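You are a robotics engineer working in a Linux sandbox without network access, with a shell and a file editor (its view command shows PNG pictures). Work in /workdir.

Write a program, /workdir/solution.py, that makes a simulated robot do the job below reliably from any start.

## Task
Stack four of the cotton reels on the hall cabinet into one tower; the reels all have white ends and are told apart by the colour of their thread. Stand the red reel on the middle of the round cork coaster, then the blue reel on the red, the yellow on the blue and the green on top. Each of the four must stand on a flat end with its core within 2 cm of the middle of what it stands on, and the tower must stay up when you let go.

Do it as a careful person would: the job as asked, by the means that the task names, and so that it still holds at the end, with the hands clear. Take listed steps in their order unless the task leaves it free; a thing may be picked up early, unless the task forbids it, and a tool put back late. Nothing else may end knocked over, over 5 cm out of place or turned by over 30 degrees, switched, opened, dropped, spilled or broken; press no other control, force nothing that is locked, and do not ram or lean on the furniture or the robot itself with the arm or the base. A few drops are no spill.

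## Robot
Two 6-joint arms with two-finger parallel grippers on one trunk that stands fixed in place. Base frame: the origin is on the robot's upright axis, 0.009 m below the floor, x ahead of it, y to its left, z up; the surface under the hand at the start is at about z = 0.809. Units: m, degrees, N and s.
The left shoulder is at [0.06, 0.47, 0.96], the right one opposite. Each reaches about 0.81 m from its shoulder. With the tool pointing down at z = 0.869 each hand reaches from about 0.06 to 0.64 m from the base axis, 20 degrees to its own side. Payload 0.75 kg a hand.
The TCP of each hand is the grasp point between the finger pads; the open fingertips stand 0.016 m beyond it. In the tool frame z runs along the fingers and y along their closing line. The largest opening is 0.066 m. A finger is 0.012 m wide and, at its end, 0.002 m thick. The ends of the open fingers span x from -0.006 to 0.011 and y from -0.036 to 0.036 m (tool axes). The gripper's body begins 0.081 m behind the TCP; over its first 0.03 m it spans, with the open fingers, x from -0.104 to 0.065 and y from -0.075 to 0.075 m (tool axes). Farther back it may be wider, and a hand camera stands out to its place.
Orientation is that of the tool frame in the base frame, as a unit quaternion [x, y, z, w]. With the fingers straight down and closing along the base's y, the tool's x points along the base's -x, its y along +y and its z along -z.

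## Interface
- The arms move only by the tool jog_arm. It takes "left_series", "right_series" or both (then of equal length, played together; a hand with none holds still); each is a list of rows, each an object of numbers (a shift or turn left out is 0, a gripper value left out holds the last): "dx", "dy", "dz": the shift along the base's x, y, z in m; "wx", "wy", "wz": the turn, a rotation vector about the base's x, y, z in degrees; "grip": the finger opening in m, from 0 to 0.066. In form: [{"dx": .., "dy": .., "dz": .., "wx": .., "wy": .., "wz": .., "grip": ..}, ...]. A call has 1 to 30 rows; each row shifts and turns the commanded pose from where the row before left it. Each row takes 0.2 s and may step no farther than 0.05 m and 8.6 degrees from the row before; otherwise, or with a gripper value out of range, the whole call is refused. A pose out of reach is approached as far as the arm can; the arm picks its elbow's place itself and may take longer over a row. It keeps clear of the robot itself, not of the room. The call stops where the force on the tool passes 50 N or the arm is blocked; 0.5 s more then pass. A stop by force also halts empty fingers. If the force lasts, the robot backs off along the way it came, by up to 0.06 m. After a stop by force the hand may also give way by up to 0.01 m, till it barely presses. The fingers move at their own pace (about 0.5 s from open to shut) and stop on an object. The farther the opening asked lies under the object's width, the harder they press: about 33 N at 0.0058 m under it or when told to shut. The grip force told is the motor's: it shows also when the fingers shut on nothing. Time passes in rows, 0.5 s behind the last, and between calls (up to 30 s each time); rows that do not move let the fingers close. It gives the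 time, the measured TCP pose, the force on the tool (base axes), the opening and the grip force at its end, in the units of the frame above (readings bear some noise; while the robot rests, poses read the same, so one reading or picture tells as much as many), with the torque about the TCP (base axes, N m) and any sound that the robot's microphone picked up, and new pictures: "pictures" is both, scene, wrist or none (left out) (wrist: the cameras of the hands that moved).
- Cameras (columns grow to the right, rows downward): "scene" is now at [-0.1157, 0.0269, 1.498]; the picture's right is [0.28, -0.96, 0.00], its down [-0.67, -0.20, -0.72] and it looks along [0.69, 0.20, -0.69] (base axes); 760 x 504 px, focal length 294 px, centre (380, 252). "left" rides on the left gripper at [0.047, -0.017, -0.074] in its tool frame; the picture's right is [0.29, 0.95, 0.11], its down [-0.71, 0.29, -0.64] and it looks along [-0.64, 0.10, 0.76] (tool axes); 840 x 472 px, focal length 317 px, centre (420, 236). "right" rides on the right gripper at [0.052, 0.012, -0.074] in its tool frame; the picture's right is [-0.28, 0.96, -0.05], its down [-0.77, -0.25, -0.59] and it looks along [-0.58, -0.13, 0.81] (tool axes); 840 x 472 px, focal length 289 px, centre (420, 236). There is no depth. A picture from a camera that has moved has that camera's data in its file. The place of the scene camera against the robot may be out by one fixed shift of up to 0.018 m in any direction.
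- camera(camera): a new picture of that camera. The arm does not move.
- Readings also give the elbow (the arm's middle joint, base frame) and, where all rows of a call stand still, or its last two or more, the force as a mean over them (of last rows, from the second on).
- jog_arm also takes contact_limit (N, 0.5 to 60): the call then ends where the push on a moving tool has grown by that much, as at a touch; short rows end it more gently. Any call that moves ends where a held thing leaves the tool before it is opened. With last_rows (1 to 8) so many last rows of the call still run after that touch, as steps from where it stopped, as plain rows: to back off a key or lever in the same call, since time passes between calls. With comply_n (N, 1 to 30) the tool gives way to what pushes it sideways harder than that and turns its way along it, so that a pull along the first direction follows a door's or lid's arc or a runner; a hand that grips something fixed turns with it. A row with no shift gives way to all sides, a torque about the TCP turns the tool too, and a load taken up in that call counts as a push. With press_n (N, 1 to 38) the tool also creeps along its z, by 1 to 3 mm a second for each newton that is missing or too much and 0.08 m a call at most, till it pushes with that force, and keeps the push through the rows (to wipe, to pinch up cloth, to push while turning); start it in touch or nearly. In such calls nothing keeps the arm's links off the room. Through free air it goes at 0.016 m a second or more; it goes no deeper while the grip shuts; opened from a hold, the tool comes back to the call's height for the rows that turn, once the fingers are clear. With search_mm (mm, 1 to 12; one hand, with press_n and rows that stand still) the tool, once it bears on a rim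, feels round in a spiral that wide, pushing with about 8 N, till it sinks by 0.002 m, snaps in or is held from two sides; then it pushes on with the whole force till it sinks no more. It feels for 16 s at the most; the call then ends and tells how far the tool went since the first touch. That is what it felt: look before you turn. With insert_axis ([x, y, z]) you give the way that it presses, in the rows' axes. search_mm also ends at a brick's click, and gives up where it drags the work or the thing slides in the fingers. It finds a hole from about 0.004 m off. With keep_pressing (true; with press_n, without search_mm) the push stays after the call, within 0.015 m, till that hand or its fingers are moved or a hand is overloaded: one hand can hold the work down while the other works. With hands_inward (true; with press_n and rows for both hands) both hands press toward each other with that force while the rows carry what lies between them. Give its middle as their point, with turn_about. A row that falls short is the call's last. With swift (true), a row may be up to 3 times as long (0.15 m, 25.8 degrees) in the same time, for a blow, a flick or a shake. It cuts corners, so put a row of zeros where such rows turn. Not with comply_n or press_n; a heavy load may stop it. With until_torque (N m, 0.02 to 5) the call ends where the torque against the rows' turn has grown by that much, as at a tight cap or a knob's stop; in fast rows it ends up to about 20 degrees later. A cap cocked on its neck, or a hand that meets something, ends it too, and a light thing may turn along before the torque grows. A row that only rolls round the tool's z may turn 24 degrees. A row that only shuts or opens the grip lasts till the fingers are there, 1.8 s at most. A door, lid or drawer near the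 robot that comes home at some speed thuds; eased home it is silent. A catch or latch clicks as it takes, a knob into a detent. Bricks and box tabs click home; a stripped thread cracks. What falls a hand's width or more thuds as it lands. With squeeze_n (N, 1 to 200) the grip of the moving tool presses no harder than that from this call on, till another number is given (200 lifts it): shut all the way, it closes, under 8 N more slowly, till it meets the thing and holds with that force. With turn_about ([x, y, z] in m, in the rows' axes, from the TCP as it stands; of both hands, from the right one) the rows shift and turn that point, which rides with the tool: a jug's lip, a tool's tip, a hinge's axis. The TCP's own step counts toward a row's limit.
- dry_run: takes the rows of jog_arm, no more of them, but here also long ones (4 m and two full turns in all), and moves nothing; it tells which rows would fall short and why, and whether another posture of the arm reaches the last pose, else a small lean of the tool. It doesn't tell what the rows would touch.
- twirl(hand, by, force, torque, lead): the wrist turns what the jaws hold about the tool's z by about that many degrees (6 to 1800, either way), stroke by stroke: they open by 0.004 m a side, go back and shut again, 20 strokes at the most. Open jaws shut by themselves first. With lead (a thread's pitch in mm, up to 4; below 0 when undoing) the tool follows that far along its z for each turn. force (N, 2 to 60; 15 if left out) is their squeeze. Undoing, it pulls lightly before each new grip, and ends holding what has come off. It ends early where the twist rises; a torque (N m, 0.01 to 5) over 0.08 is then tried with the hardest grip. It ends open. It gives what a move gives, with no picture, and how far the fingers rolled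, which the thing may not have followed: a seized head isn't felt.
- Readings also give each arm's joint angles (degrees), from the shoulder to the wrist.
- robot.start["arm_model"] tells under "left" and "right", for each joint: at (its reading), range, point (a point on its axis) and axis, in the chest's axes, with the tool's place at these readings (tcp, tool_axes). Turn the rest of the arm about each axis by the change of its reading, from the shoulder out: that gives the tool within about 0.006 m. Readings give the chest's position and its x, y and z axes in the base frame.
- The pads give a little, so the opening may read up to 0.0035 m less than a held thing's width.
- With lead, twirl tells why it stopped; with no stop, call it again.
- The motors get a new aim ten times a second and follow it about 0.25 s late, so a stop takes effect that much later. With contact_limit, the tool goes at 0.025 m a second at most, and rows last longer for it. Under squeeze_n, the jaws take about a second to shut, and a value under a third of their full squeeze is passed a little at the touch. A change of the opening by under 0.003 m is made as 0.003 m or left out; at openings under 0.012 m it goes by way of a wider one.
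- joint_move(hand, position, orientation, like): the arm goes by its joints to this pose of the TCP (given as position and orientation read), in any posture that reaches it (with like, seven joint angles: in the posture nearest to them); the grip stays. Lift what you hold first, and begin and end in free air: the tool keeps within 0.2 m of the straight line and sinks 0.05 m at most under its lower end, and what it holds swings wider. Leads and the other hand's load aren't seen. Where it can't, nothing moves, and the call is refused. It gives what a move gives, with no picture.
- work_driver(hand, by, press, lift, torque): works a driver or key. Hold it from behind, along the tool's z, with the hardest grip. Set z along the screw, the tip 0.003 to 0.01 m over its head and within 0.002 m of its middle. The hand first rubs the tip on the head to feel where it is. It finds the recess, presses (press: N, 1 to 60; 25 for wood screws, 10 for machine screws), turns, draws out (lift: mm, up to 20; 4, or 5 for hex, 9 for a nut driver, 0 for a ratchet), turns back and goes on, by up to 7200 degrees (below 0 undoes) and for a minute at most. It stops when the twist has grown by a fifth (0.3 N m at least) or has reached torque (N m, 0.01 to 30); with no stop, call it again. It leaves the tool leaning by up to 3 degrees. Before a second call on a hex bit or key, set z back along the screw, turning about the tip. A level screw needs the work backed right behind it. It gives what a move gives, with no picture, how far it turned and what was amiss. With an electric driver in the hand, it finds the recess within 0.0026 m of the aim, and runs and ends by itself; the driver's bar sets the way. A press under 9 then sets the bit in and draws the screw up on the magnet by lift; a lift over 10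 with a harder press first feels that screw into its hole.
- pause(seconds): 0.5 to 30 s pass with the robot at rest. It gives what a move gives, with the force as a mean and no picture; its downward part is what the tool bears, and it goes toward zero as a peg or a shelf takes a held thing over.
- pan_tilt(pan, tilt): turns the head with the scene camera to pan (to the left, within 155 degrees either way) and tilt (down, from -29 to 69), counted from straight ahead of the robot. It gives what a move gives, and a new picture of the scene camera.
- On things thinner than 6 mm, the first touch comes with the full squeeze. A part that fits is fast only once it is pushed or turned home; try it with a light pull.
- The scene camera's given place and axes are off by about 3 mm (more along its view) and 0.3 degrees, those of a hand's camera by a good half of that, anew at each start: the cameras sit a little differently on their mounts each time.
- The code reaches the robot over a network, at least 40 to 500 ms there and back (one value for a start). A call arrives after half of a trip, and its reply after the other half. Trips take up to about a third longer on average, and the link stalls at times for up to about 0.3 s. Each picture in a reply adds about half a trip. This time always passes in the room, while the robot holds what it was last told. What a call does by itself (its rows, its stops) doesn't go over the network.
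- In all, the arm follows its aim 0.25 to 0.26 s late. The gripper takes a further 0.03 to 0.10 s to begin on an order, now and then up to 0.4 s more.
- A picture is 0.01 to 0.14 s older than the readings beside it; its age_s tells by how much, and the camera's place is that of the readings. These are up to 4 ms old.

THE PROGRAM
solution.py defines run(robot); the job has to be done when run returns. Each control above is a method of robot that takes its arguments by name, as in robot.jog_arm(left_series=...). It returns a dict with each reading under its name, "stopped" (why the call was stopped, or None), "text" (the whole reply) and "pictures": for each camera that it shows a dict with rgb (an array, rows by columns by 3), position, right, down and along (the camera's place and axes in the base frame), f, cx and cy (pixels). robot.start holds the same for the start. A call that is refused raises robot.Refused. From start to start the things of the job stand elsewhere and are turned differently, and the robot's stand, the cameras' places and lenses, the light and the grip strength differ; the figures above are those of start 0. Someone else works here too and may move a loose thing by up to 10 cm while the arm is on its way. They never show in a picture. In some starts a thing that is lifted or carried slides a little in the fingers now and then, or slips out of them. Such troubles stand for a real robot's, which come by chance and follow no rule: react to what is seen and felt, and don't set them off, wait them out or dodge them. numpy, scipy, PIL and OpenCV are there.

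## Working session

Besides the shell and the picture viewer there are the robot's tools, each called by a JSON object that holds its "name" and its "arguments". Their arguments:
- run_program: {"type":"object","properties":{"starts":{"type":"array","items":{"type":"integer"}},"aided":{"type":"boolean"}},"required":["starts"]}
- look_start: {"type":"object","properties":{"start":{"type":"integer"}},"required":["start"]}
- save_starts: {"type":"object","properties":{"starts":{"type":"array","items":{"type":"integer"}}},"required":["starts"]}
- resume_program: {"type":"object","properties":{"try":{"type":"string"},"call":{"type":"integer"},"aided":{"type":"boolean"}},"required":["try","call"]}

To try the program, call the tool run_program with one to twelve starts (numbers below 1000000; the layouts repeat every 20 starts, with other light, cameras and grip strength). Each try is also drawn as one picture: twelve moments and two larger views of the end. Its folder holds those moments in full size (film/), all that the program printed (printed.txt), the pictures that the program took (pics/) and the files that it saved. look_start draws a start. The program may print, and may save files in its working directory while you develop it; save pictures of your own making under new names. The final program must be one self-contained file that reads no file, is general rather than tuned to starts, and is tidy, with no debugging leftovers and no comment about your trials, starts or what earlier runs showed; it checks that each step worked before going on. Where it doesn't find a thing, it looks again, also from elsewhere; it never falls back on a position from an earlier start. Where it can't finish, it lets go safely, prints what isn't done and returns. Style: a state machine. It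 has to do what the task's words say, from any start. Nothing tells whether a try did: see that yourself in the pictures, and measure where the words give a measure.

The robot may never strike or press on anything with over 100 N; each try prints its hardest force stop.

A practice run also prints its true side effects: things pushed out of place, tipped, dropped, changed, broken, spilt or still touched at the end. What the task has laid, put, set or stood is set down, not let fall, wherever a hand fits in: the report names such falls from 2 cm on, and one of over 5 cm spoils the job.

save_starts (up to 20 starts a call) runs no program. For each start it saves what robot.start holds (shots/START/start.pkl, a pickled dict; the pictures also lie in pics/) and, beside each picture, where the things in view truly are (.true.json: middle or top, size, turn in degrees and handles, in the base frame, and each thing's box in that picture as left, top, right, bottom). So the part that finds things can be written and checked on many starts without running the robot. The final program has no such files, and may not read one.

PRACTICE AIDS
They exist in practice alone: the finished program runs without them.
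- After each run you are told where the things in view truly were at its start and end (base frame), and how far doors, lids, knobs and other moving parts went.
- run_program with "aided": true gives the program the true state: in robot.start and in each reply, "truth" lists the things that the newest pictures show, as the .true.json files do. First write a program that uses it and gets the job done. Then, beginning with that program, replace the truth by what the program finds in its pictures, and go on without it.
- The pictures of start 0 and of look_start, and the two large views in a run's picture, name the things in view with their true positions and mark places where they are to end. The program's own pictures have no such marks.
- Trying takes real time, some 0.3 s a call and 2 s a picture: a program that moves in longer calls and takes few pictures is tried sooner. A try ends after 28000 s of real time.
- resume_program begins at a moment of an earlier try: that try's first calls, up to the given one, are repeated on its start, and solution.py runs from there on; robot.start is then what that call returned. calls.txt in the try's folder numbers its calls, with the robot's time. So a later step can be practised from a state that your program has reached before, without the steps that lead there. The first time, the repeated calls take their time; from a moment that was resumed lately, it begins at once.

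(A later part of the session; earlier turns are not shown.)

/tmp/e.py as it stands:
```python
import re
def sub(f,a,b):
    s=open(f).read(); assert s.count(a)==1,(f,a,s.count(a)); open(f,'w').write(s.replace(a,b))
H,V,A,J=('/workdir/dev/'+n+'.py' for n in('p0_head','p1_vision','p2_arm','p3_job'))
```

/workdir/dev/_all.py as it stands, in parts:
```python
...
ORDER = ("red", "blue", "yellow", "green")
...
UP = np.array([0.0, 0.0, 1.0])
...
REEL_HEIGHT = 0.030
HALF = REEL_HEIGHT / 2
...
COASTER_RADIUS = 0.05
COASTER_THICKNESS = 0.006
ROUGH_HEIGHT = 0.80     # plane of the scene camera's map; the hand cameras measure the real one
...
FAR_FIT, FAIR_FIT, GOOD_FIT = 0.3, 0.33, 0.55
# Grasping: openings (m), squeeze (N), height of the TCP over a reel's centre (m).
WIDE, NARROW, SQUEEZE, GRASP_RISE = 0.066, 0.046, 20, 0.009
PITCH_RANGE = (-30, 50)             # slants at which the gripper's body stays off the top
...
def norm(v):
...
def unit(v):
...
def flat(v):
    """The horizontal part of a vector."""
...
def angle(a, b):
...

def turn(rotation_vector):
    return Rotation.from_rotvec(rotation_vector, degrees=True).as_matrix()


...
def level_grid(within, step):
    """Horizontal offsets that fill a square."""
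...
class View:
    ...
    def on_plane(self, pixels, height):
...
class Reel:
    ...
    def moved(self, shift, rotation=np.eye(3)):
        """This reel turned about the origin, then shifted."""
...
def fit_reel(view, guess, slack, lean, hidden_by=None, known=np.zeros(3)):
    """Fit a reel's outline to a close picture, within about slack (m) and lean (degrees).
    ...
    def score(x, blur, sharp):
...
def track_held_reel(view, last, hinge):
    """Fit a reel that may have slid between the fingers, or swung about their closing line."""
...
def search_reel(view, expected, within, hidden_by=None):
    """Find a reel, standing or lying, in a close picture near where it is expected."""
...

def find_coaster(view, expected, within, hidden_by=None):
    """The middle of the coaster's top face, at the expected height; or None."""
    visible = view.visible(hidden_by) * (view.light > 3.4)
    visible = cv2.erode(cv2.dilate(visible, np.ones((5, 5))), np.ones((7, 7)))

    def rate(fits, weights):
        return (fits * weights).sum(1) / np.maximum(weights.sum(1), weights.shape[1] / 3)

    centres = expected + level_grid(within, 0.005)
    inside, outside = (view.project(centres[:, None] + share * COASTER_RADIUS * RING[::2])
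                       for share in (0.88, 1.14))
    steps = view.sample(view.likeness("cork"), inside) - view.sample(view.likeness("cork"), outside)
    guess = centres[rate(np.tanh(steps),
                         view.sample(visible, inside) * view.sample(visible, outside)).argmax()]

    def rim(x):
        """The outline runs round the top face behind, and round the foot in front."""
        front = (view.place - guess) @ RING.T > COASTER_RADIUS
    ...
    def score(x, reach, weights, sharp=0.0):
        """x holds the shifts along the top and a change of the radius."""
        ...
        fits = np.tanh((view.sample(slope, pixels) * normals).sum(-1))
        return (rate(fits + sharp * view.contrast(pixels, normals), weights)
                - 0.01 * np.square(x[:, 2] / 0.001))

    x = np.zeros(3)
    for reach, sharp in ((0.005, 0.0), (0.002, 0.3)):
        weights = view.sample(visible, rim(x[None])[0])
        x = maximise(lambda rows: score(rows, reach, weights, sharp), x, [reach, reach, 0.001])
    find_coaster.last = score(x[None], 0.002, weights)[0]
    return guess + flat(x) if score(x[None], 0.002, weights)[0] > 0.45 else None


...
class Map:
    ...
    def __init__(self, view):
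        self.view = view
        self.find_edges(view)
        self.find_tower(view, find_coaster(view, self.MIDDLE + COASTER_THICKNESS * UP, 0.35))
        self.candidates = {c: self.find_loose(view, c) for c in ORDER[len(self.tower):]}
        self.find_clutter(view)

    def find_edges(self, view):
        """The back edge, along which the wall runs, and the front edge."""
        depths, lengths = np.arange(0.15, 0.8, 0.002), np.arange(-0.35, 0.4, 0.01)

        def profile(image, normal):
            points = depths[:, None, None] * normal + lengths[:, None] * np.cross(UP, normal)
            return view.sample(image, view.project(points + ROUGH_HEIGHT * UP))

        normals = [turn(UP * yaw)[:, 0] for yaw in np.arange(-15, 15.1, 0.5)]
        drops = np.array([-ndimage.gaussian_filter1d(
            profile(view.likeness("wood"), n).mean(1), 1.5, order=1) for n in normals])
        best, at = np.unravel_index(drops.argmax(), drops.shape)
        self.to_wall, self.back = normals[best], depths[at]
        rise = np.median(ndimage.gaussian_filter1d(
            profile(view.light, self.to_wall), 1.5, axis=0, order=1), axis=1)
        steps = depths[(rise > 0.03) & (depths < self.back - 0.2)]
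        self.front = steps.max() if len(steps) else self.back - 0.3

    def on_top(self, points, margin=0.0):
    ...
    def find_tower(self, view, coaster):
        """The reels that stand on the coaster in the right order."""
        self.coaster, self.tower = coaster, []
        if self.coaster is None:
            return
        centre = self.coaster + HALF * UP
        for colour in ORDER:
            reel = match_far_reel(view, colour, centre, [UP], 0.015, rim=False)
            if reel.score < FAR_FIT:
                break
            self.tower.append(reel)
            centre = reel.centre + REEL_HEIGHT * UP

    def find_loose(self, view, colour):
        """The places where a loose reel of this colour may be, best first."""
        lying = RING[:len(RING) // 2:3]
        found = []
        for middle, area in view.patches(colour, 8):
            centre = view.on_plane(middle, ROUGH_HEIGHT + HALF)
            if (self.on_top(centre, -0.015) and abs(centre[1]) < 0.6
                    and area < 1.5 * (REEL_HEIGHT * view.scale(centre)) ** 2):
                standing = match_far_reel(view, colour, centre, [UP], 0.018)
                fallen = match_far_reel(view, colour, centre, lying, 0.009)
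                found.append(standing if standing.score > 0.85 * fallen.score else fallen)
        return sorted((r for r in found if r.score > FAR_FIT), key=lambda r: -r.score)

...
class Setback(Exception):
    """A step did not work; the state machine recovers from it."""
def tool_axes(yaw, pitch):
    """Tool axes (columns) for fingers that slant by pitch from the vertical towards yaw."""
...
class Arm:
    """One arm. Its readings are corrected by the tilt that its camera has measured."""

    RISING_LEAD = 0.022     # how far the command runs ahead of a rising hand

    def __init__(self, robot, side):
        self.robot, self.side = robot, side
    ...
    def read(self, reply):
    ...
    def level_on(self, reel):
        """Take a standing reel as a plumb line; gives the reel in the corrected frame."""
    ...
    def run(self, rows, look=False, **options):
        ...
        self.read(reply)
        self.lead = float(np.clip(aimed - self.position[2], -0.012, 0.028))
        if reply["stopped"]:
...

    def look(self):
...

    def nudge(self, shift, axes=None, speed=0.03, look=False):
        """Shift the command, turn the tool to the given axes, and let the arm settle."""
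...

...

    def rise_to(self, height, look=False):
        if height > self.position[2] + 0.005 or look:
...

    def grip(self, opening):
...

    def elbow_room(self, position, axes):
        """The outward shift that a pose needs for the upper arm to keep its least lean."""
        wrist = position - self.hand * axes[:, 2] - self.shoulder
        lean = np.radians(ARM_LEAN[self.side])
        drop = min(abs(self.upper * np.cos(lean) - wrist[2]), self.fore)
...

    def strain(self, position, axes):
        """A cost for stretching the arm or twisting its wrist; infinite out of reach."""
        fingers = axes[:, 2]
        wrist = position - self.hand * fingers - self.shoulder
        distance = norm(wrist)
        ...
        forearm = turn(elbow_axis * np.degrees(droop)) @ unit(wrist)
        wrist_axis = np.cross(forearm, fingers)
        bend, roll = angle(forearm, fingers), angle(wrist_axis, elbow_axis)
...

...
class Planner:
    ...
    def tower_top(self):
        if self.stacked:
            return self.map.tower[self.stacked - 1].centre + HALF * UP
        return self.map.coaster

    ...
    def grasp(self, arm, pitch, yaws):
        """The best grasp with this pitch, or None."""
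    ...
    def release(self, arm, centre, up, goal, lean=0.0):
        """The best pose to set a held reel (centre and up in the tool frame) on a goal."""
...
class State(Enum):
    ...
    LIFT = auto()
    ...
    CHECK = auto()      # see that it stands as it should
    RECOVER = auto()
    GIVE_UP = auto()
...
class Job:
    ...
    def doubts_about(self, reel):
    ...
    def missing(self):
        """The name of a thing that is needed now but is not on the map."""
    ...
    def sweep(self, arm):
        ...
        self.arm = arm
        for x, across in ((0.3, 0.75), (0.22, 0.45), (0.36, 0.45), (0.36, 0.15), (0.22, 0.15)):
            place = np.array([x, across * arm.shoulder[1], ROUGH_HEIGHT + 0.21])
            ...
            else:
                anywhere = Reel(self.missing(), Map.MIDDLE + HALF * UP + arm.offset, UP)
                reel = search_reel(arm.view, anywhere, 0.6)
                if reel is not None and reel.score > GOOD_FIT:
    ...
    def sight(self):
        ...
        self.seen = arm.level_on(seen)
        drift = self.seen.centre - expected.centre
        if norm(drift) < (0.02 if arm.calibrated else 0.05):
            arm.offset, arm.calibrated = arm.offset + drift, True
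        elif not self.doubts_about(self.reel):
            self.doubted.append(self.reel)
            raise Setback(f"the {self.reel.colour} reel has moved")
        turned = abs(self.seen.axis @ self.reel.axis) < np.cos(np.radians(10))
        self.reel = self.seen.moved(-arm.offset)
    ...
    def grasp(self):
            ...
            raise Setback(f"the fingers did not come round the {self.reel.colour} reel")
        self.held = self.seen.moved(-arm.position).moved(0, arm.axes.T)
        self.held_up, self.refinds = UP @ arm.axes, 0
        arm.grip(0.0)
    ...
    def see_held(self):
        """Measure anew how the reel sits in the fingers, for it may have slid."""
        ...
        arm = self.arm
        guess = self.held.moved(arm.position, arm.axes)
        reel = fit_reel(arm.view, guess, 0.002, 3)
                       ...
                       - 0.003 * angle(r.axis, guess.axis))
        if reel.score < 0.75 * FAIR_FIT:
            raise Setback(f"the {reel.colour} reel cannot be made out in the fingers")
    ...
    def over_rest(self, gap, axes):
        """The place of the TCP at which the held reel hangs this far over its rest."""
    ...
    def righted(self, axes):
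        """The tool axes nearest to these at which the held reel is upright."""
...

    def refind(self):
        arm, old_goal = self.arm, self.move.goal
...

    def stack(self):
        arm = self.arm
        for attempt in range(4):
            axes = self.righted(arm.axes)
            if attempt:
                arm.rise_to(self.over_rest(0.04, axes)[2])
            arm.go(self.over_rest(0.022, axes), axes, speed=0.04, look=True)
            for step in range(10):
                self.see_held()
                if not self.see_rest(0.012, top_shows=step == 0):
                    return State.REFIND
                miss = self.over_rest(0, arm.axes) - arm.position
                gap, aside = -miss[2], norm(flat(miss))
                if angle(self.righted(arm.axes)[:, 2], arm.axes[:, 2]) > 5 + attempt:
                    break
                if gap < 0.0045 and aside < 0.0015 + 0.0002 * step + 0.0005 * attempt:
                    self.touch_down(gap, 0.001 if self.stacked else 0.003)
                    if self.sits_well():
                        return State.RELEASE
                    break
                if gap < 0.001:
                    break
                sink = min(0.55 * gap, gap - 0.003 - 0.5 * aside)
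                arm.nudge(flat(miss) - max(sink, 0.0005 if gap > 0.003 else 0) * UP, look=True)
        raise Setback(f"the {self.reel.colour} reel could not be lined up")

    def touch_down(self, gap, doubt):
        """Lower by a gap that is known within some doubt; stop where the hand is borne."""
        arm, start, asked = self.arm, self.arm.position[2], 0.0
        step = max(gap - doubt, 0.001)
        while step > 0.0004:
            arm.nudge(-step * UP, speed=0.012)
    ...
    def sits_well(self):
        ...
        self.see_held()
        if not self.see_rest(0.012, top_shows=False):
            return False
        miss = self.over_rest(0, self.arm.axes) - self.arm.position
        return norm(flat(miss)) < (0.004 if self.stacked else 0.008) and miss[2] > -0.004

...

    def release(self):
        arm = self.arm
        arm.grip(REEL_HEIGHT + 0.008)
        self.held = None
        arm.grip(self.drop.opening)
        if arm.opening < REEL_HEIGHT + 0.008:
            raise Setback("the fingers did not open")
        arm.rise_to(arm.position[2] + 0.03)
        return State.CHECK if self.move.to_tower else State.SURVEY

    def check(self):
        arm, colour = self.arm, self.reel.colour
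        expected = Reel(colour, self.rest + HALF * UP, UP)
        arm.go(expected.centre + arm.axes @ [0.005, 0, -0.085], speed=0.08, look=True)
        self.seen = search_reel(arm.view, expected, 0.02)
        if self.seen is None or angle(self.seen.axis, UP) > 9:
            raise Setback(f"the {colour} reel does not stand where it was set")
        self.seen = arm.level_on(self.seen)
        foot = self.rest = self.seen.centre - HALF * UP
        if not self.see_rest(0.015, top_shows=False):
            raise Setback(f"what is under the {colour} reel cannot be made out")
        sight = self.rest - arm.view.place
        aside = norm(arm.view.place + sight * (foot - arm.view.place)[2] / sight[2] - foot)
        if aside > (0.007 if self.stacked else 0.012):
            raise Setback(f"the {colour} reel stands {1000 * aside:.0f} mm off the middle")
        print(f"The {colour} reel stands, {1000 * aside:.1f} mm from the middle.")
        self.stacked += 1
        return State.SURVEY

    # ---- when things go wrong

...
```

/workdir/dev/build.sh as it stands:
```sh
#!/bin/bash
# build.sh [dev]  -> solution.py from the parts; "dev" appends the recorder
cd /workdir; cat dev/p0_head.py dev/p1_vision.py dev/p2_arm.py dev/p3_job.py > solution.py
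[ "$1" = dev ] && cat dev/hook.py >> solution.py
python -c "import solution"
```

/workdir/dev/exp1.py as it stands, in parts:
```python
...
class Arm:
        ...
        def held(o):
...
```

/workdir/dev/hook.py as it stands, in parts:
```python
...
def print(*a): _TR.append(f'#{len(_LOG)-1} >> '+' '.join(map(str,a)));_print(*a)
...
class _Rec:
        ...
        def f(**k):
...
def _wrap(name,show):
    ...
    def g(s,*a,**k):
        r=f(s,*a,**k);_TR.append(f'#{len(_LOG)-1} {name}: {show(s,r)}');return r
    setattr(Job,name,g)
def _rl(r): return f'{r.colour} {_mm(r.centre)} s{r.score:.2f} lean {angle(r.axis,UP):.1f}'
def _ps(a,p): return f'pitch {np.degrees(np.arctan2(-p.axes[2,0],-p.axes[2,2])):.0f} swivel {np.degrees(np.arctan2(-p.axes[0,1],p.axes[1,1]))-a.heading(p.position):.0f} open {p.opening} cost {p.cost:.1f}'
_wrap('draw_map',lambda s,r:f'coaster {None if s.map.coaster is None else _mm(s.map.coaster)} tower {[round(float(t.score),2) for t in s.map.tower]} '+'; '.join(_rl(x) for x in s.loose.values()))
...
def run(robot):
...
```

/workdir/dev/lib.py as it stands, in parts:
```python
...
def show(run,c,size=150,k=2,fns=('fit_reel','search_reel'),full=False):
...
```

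View /tmp/a.png

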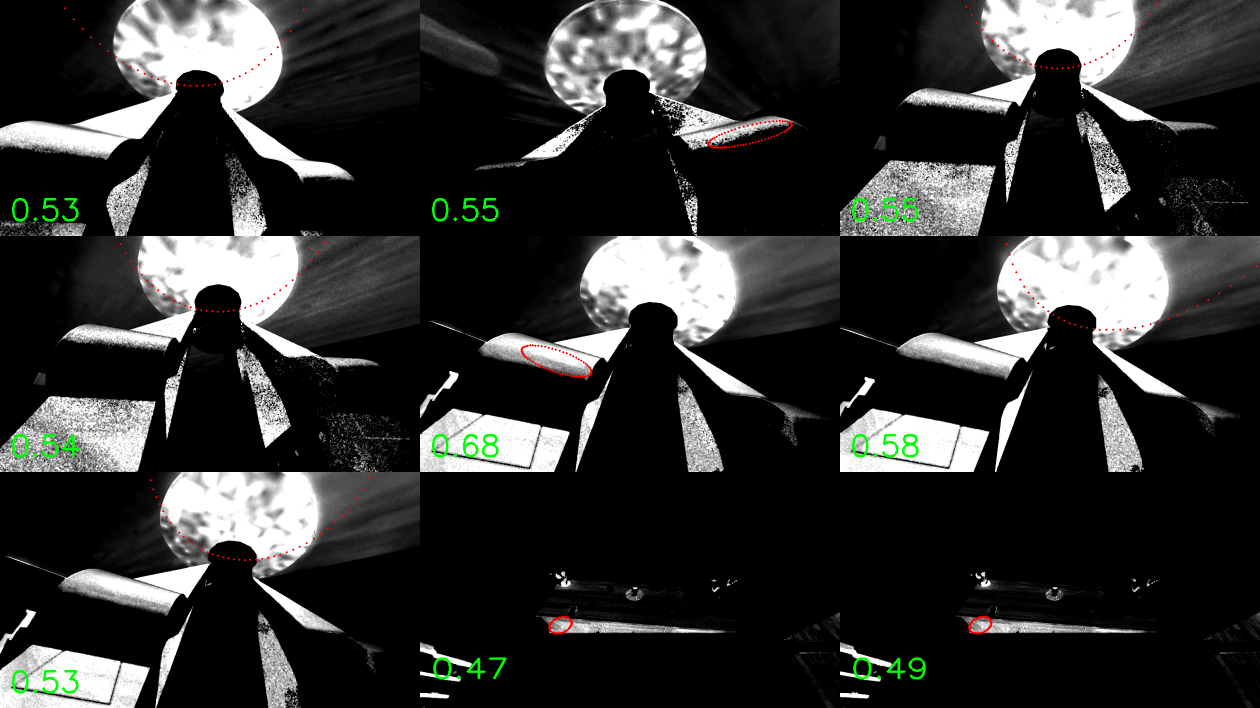

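```bash
cd /workdir && cat > /tmp/a.py <<'E'
from e import *
def cut(f,a,b,new):
    s=open(f).read();i=s.index(a);j=s.index(b,i);open(f,'w').write(s[:i]+new+s[j:])
sub(V,'''def find_coaster(view, expected, within, hidden_by=None):
    """The middle of the coaster's top face, at the expected height; or None."""''','''def find_coaster(view, centres, hidden_by=None):
    """The middle of the coaster's top face, sought about these level points; or None."""''')
sub(V,"    centres = expected + level_grid(within, 0.005)\n    inside","    inside")
sub(V,"weights.shape[1] / 3)","0.4 * weights.shape[1])")
sub(V,"    find_coaster.last = score(x[None], 0.002, weights)[0]\n","")
sub(V,"[0] > 0.45 else None","[0] > 0.36 else None")
sub(V,"""        self.find_tower(view, find_coaster(view, self.MIDDLE + COASTER_THICKNESS * UP, 0.35))
""","""        places = self.MIDDLE + COASTER_THICKNESS * UP + level_grid(0.3, 0.005)
        self.find_tower(view, find_coaster(view, places[self.on_top(places, 0.03)]))
""")
sub(V,"""            if reel.score < FAR_FIT:
                break""","""            if reel.score < FAR_FIT or norm(reel.centre - centre) > 0.016:
                break""")
sub(V,"""        depths, lengths = np.arange(0.15, 0.8, 0.002)""","""        depths, lengths = np.arange(0.15, 0.8, 0.002)""")
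sub(V,"""        best, at = np.unravel_index(drops.argmax(), drops.shape)""","""        best, at = np.unravel_index((drops * (depths > 0.4)).argmax(), drops.shape)""")
sub(V,"""            centre = view.on_plane(middle, ROUGH_HEIGHT + HALF)
            if (self.on_top""","""            centre = view.on_plane(middle, ROUGH_HEIGHT + HALF)
            if self.coaster is not None and norm(flat(centre - self.coaster)) < COASTER_RADIUS:
                centre = view.on_plane(middle, self.coaster[2] + HALF)
            if (self.on_top""")
sub(H,"0.066, 0.046, 20, 0.009","0.066, 0.046, 20, 0.0115")

sub(A,"    RISING_LEAD = 0.022     # how far the command runs ahead of a rising hand","    RISING_LEAD = 0.036     # how far the command runs ahead of a rising hand, per metre of reach")
sub(A,"-0.012, 0.028))","-0.02, 0.03))")
cut(A,"    def nudge(","    def rise_to(",'''    def nudge(self, shift, axes=None, speed=0.03, look=False, lead=None):
        """Shift the command, turn the tool to the given axes, and let the arm settle.

        First the command swings about the shoulder to the given lead. That takes up
        the joint's play, and the hand stays where it is.
        """
        spin = np.zeros(3)
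        if axes is not None:
            spin = Rotation.from_matrix(axes @ self.axes.T).as_rotvec(degrees=True)
        count = int(np.clip(np.ceil(max(norm(shift) / (0.2 * speed), norm(spin) / 5)), 1, 26))
        shares = np.linspace(0, 1, count + 1)[:, None]
        out = np.array([self.elbow_room(self.position + s * shift, turn(s * spin) @ self.axes)
                        for s in shares])
        bulge = np.maximum(norm(out) - np.linspace(norm(out[0]), norm(out[-1]), count + 1), 0)
        path = shares * shift + bulge[:, None] * unit(out)
        steps = [np.r_[step, spin / count] for step in np.diff(path, axis=0)]
        if lead is None:
            lead = min(self.lead, 0.003) if shift[2] < 0 else self.lead
        if lead != self.lead:
            reach = self.position - self.shoulder
            swing = np.cross(flat(reach), UP) * (lead - self.lead) / norm(flat(reach)) ** 2
            steps.insert(0, np.r_[np.cross(swing, reach), np.degrees(swing)])
        rows = [dict(zip(("dx", "dy", "dz", "wx", "wy", "wz"), s.tolist())) for s in steps]
        self.run(rows + [{"dx": 0.0}] * (3 if look else 1), look)

    def go(self, position, axes=None, speed=0.12, look=False):
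        """Move to a place, with the lead that suits the way the shoulder will turn."""
        final = self.axes if axes is None else axes
        position = position + self.elbow_room(position, final)
        if self.elevation(position, final) > self.elevation(self.position, self.axes) + 0.5:
            lead = max(self.lead, self.RISING_LEAD * norm(flat(self.position - self.shoulder)))
        else:
            lead = min(self.lead, 0.0)
        self.nudge(position - self.position, axes, speed, look, lead)

''')
sub(A,'''    def elbow_room(self, position, axes):''','''    def wrist(self, position, axes):
        """The wrist as seen from the shoulder."""
        return position - self.hand * axes[:, 2] - self.shoulder

    def elevation(self, position, axes):
        """The angle of the upper arm from straight down."""
        wrist = self.wrist(position, axes)
        return angle(wrist, -UP) + corner(self.upper, norm(wrist), self.fore)

    def elbow_room(self, position, axes):''')
s=open(A).read().replace("        wrist = position - self.hand * axes[:, 2] - self.shoulder\n","        wrist = self.wrist(position, axes)\n");open(A,'w').write(s)
cut(A,"        fingers = axes[:, 2]\n        wrist = position","        wrist_axis =",'''        fingers, wrist = axes[:, 2], self.wrist(position, axes)
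        spare = self.upper + self.fore - norm(wrist)
        if spare < 0.012 or norm(flat(wrist)) < 0.12 or self.elbow_room(position, axes).any():
            return np.inf
        elbow_axis = unit(np.cross(UP, wrist))
        forearm = turn(elbow_axis * corner(self.fore, norm(wrist), self.upper)) @ unit(wrist)
''')
sub(H,'''def turn(rotation_vector):''','''def corner(a, b, opposite):
    """The angle between two sides of a triangle."""
    return np.degrees(np.arccos(np.clip((a * a + b * b - opposite ** 2) / (2 * a * b), -1, 1)))


def turn(rotation_vector):''')

cut(J,"        for x, across in (","            else:\n                anywhere",'''        for x, aside in ((0.38, 0.6), (0.26, 0.3), (0.38, 0.3), (0.38, 0.0), (0.26, 0.0)):
            place = np.array([x, aside * arm.shoulder[1], ROUGH_HEIGHT + COASTER_THICKNESS])
            arm.go(place + 0.2 * UP, tool_axes(0, 10), look=True)
            if self.missing() == "coaster":
                coaster = find_coaster(arm.view, place + [0.06, 0, 0] + level_grid(0.1, 0.005))
                if coaster is not None:
                    self.map.find_tower(self.map.view, coaster - flat(arm.offset))
''')
cut(J,"        drift = self.seen.centre - expected.centre","        turned =",'''        drift = self.seen.centre - expected.centre
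        if norm(drift) > (0.02 if arm.calibrated else 0.032) and not self.doubts_about(self.reel):
            self.doubted.append(self.reel)
            raise Setback(f"the {self.reel.colour} reel has moved")
        arm.offset, arm.calibrated = arm.offset + drift, True
''')
sub(J,'''        self.held = self.seen.moved(-arm.position).moved(0, arm.axes.T)
        self.held_up,''','''        arm.offset[2] = self.seen.centre[2] - self.reel.centre[2]
        self.held = self.seen.moved(-arm.position).moved(0, arm.axes.T)
        self.held_up,''')
cut(J,"        guess = self.held.moved(arm.position, arm.axes)","        if reel.score < 0.75 * FAIR_FIT",'''        reel = track_held_reel(arm.view, self.held.moved(arm.position, arm.axes), arm.axes[:, 1])
''')
cut(J,"        if self.stacked:\n            support = search_reel","    def refind(",'''        expected, within = self.rest, 0.05 if self.refinds else 0.025
        if self.stacked:
            support = search_reel(arm.view, self.support(), within, self.seen)
            if support is None or angle(support.axis, UP) > 12:
                return State.REFIND
            sight = arm.level_on(support).centre + HALF * UP - arm.view.place
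            # The height is the mean of what is seen here and of what was seen at the grasp.
            drop = (expected - arm.view.place)[2]
            drop += np.clip((sight[2] - drop) / 2, -0.004, 0.004)
            self.rest = arm.view.place + sight * drop / sight[2]
        elif not self.see_rest(within):
            return State.REFIND
        if norm(self.rest - expected) > 0.025:
            arm.offset += self.rest - expected
            return State.CARRY
        return State.STACK

    def support(self):
        return Reel(ORDER[self.stacked - 1], self.rest - HALF * UP, UP)

    def see_rest(self, within=0.012):
        """Find the coaster or the tower's top again; False if it is not there."""
        view = self.arm.view
        if self.stacked:
            support = fit_reel(view, self.support(), 0.003, 1, self.seen, known=UP)
            rest = support.centre + HALF * UP if support.score > 0.75 * FAIR_FIT else None
        else:
            rest = find_coaster(view, self.rest + level_grid(within, 0.005), self.seen)
        if rest is None or norm(rest - self.rest) > within:
            return False
        self.rest = rest
        return True

''')
cut(J,"    def stack(self):","    def touch_down(",'''    def stack(self):
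        arm = self.arm
        for attempt in range(4):
            if attempt:
                arm.rise_to(self.over_rest(0.035, arm.axes)[2])
            axes = self.righted(arm.axes)
            arm.go(self.over_rest(0.022, axes), axes, speed=0.04, look=True)
            borne = min(arm.lead, -0.004) - 0.007   # a lead that free air does not give
            for step in range(10):
                self.see_held()
                if not self.see_rest():
                    return State.REFIND
                miss = self.over_rest(0, arm.axes) - arm.position
                gap, aside = -miss[2], norm(flat(miss))
                if angle(self.righted(arm.axes)[:, 2], arm.axes[:, 2]) > 5 + attempt:
                    break
                down = gap < 0.001 or arm.lead < borne
                if gap < 0.0045 and aside < (0.003 if down else 0.002) + 0.0002 * (step + attempt):
                    if not down:
                        self.touch_down(gap, 0.001 if self.stacked else 0.002)
                    if self.sits_well():
                        return State.RELEASE
                    break
                if down:
                    self.rest = self.rest + UP * np.clip(gap / 2, 0, 0.003)
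                    break
                sink = min(0.55 * gap, gap - 0.003 - 0.5 * aside)
                arm.nudge(flat(miss) - max(sink, 0.0005 if gap > 0.003 else 0) * UP, look=True)
        raise Setback(f"the {self.reel.colour} reel could not be lined up")

''')
sub(J,"        if not self.see_rest(0.012, top_shows=False):\n            return False","        if not self.see_rest():\n            return False")
sub(J,"(0.004 if self.stacked else 0.008)","(0.0045 if self.stacked else 0.008)")
cut(J,"    def release(self):","    # ---- when things go wrong",'''    def release(self):
        arm = self.arm
        arm.nudge(np.zeros(3), lead=max(arm.lead, 0.008))   # else the hand sinks as it opens
        arm.grip(REEL_HEIGHT + 0.008)
        self.held = None
        arm.grip(self.drop.opening)
        if arm.opening < REEL_HEIGHT + 0.008:
            raise Setback("the fingers did not open")
        return State.CHECK if self.move.to_tower else State.WITHDRAW

    def check(self):
        arm, colour = self.arm, self.reel.colour
        arm.look()
        self.seen = fit_reel(arm.view, Reel(colour, self.rest + HALF * UP, UP), 0.004, 2, known=UP)
        if self.seen.score < FAIR_FIT or not self.see_rest():
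            raise Setback(f"the {colour} reel does not stand where it was set")
        aside = norm(flat(self.seen.centre - self.rest))
        if aside > (0.007 if self.stacked else 0.011):
            raise Setback(f"the {colour} reel stands {1000 * aside:.0f} mm off the middle")
        print(f"The {colour} reel stands, {1000 * aside:.0f} mm from the middle.")
        self.stacked += 1
        return State.WITHDRAW

    def withdraw(self):
        self.arm.rise_to(self.arm.position[2] + 0.035)
        return State.SURVEY

''')
sub(J,"""            arm.rise_to(arm.position[2] + 0.03)
            return State.SURVEY""","""            return State.WITHDRAW""")
sub(J,"    RECOVER = auto()","    WITHDRAW = auto()   # rise straight up, clear of it\n    RECOVER = auto()")
sub('/workdir/dev/hook.py',"r=f(s,*a,**k);_TR.append(f'#{len(_LOG)-1} {name}: {show(s,r)}');return r","""r=f(s,*a,**k)
        try: _TR.append(f'#{len(_LOG)-1} {name}: {show(s,r)}')
        except AttributeError: pass
        return r""")
E
python /tmp/a.py; cat >> /tmp/e.py <<'E'
def cut(f,a,b,new):
    s=open(f).read();i=s.index(a);j=s.index(b,i);open(f,'w').write(s[:i]+new+s[j:])
E
cp /tmp/e.py dev/e.py; dev/build.sh dev
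```

```text
(no output)
```

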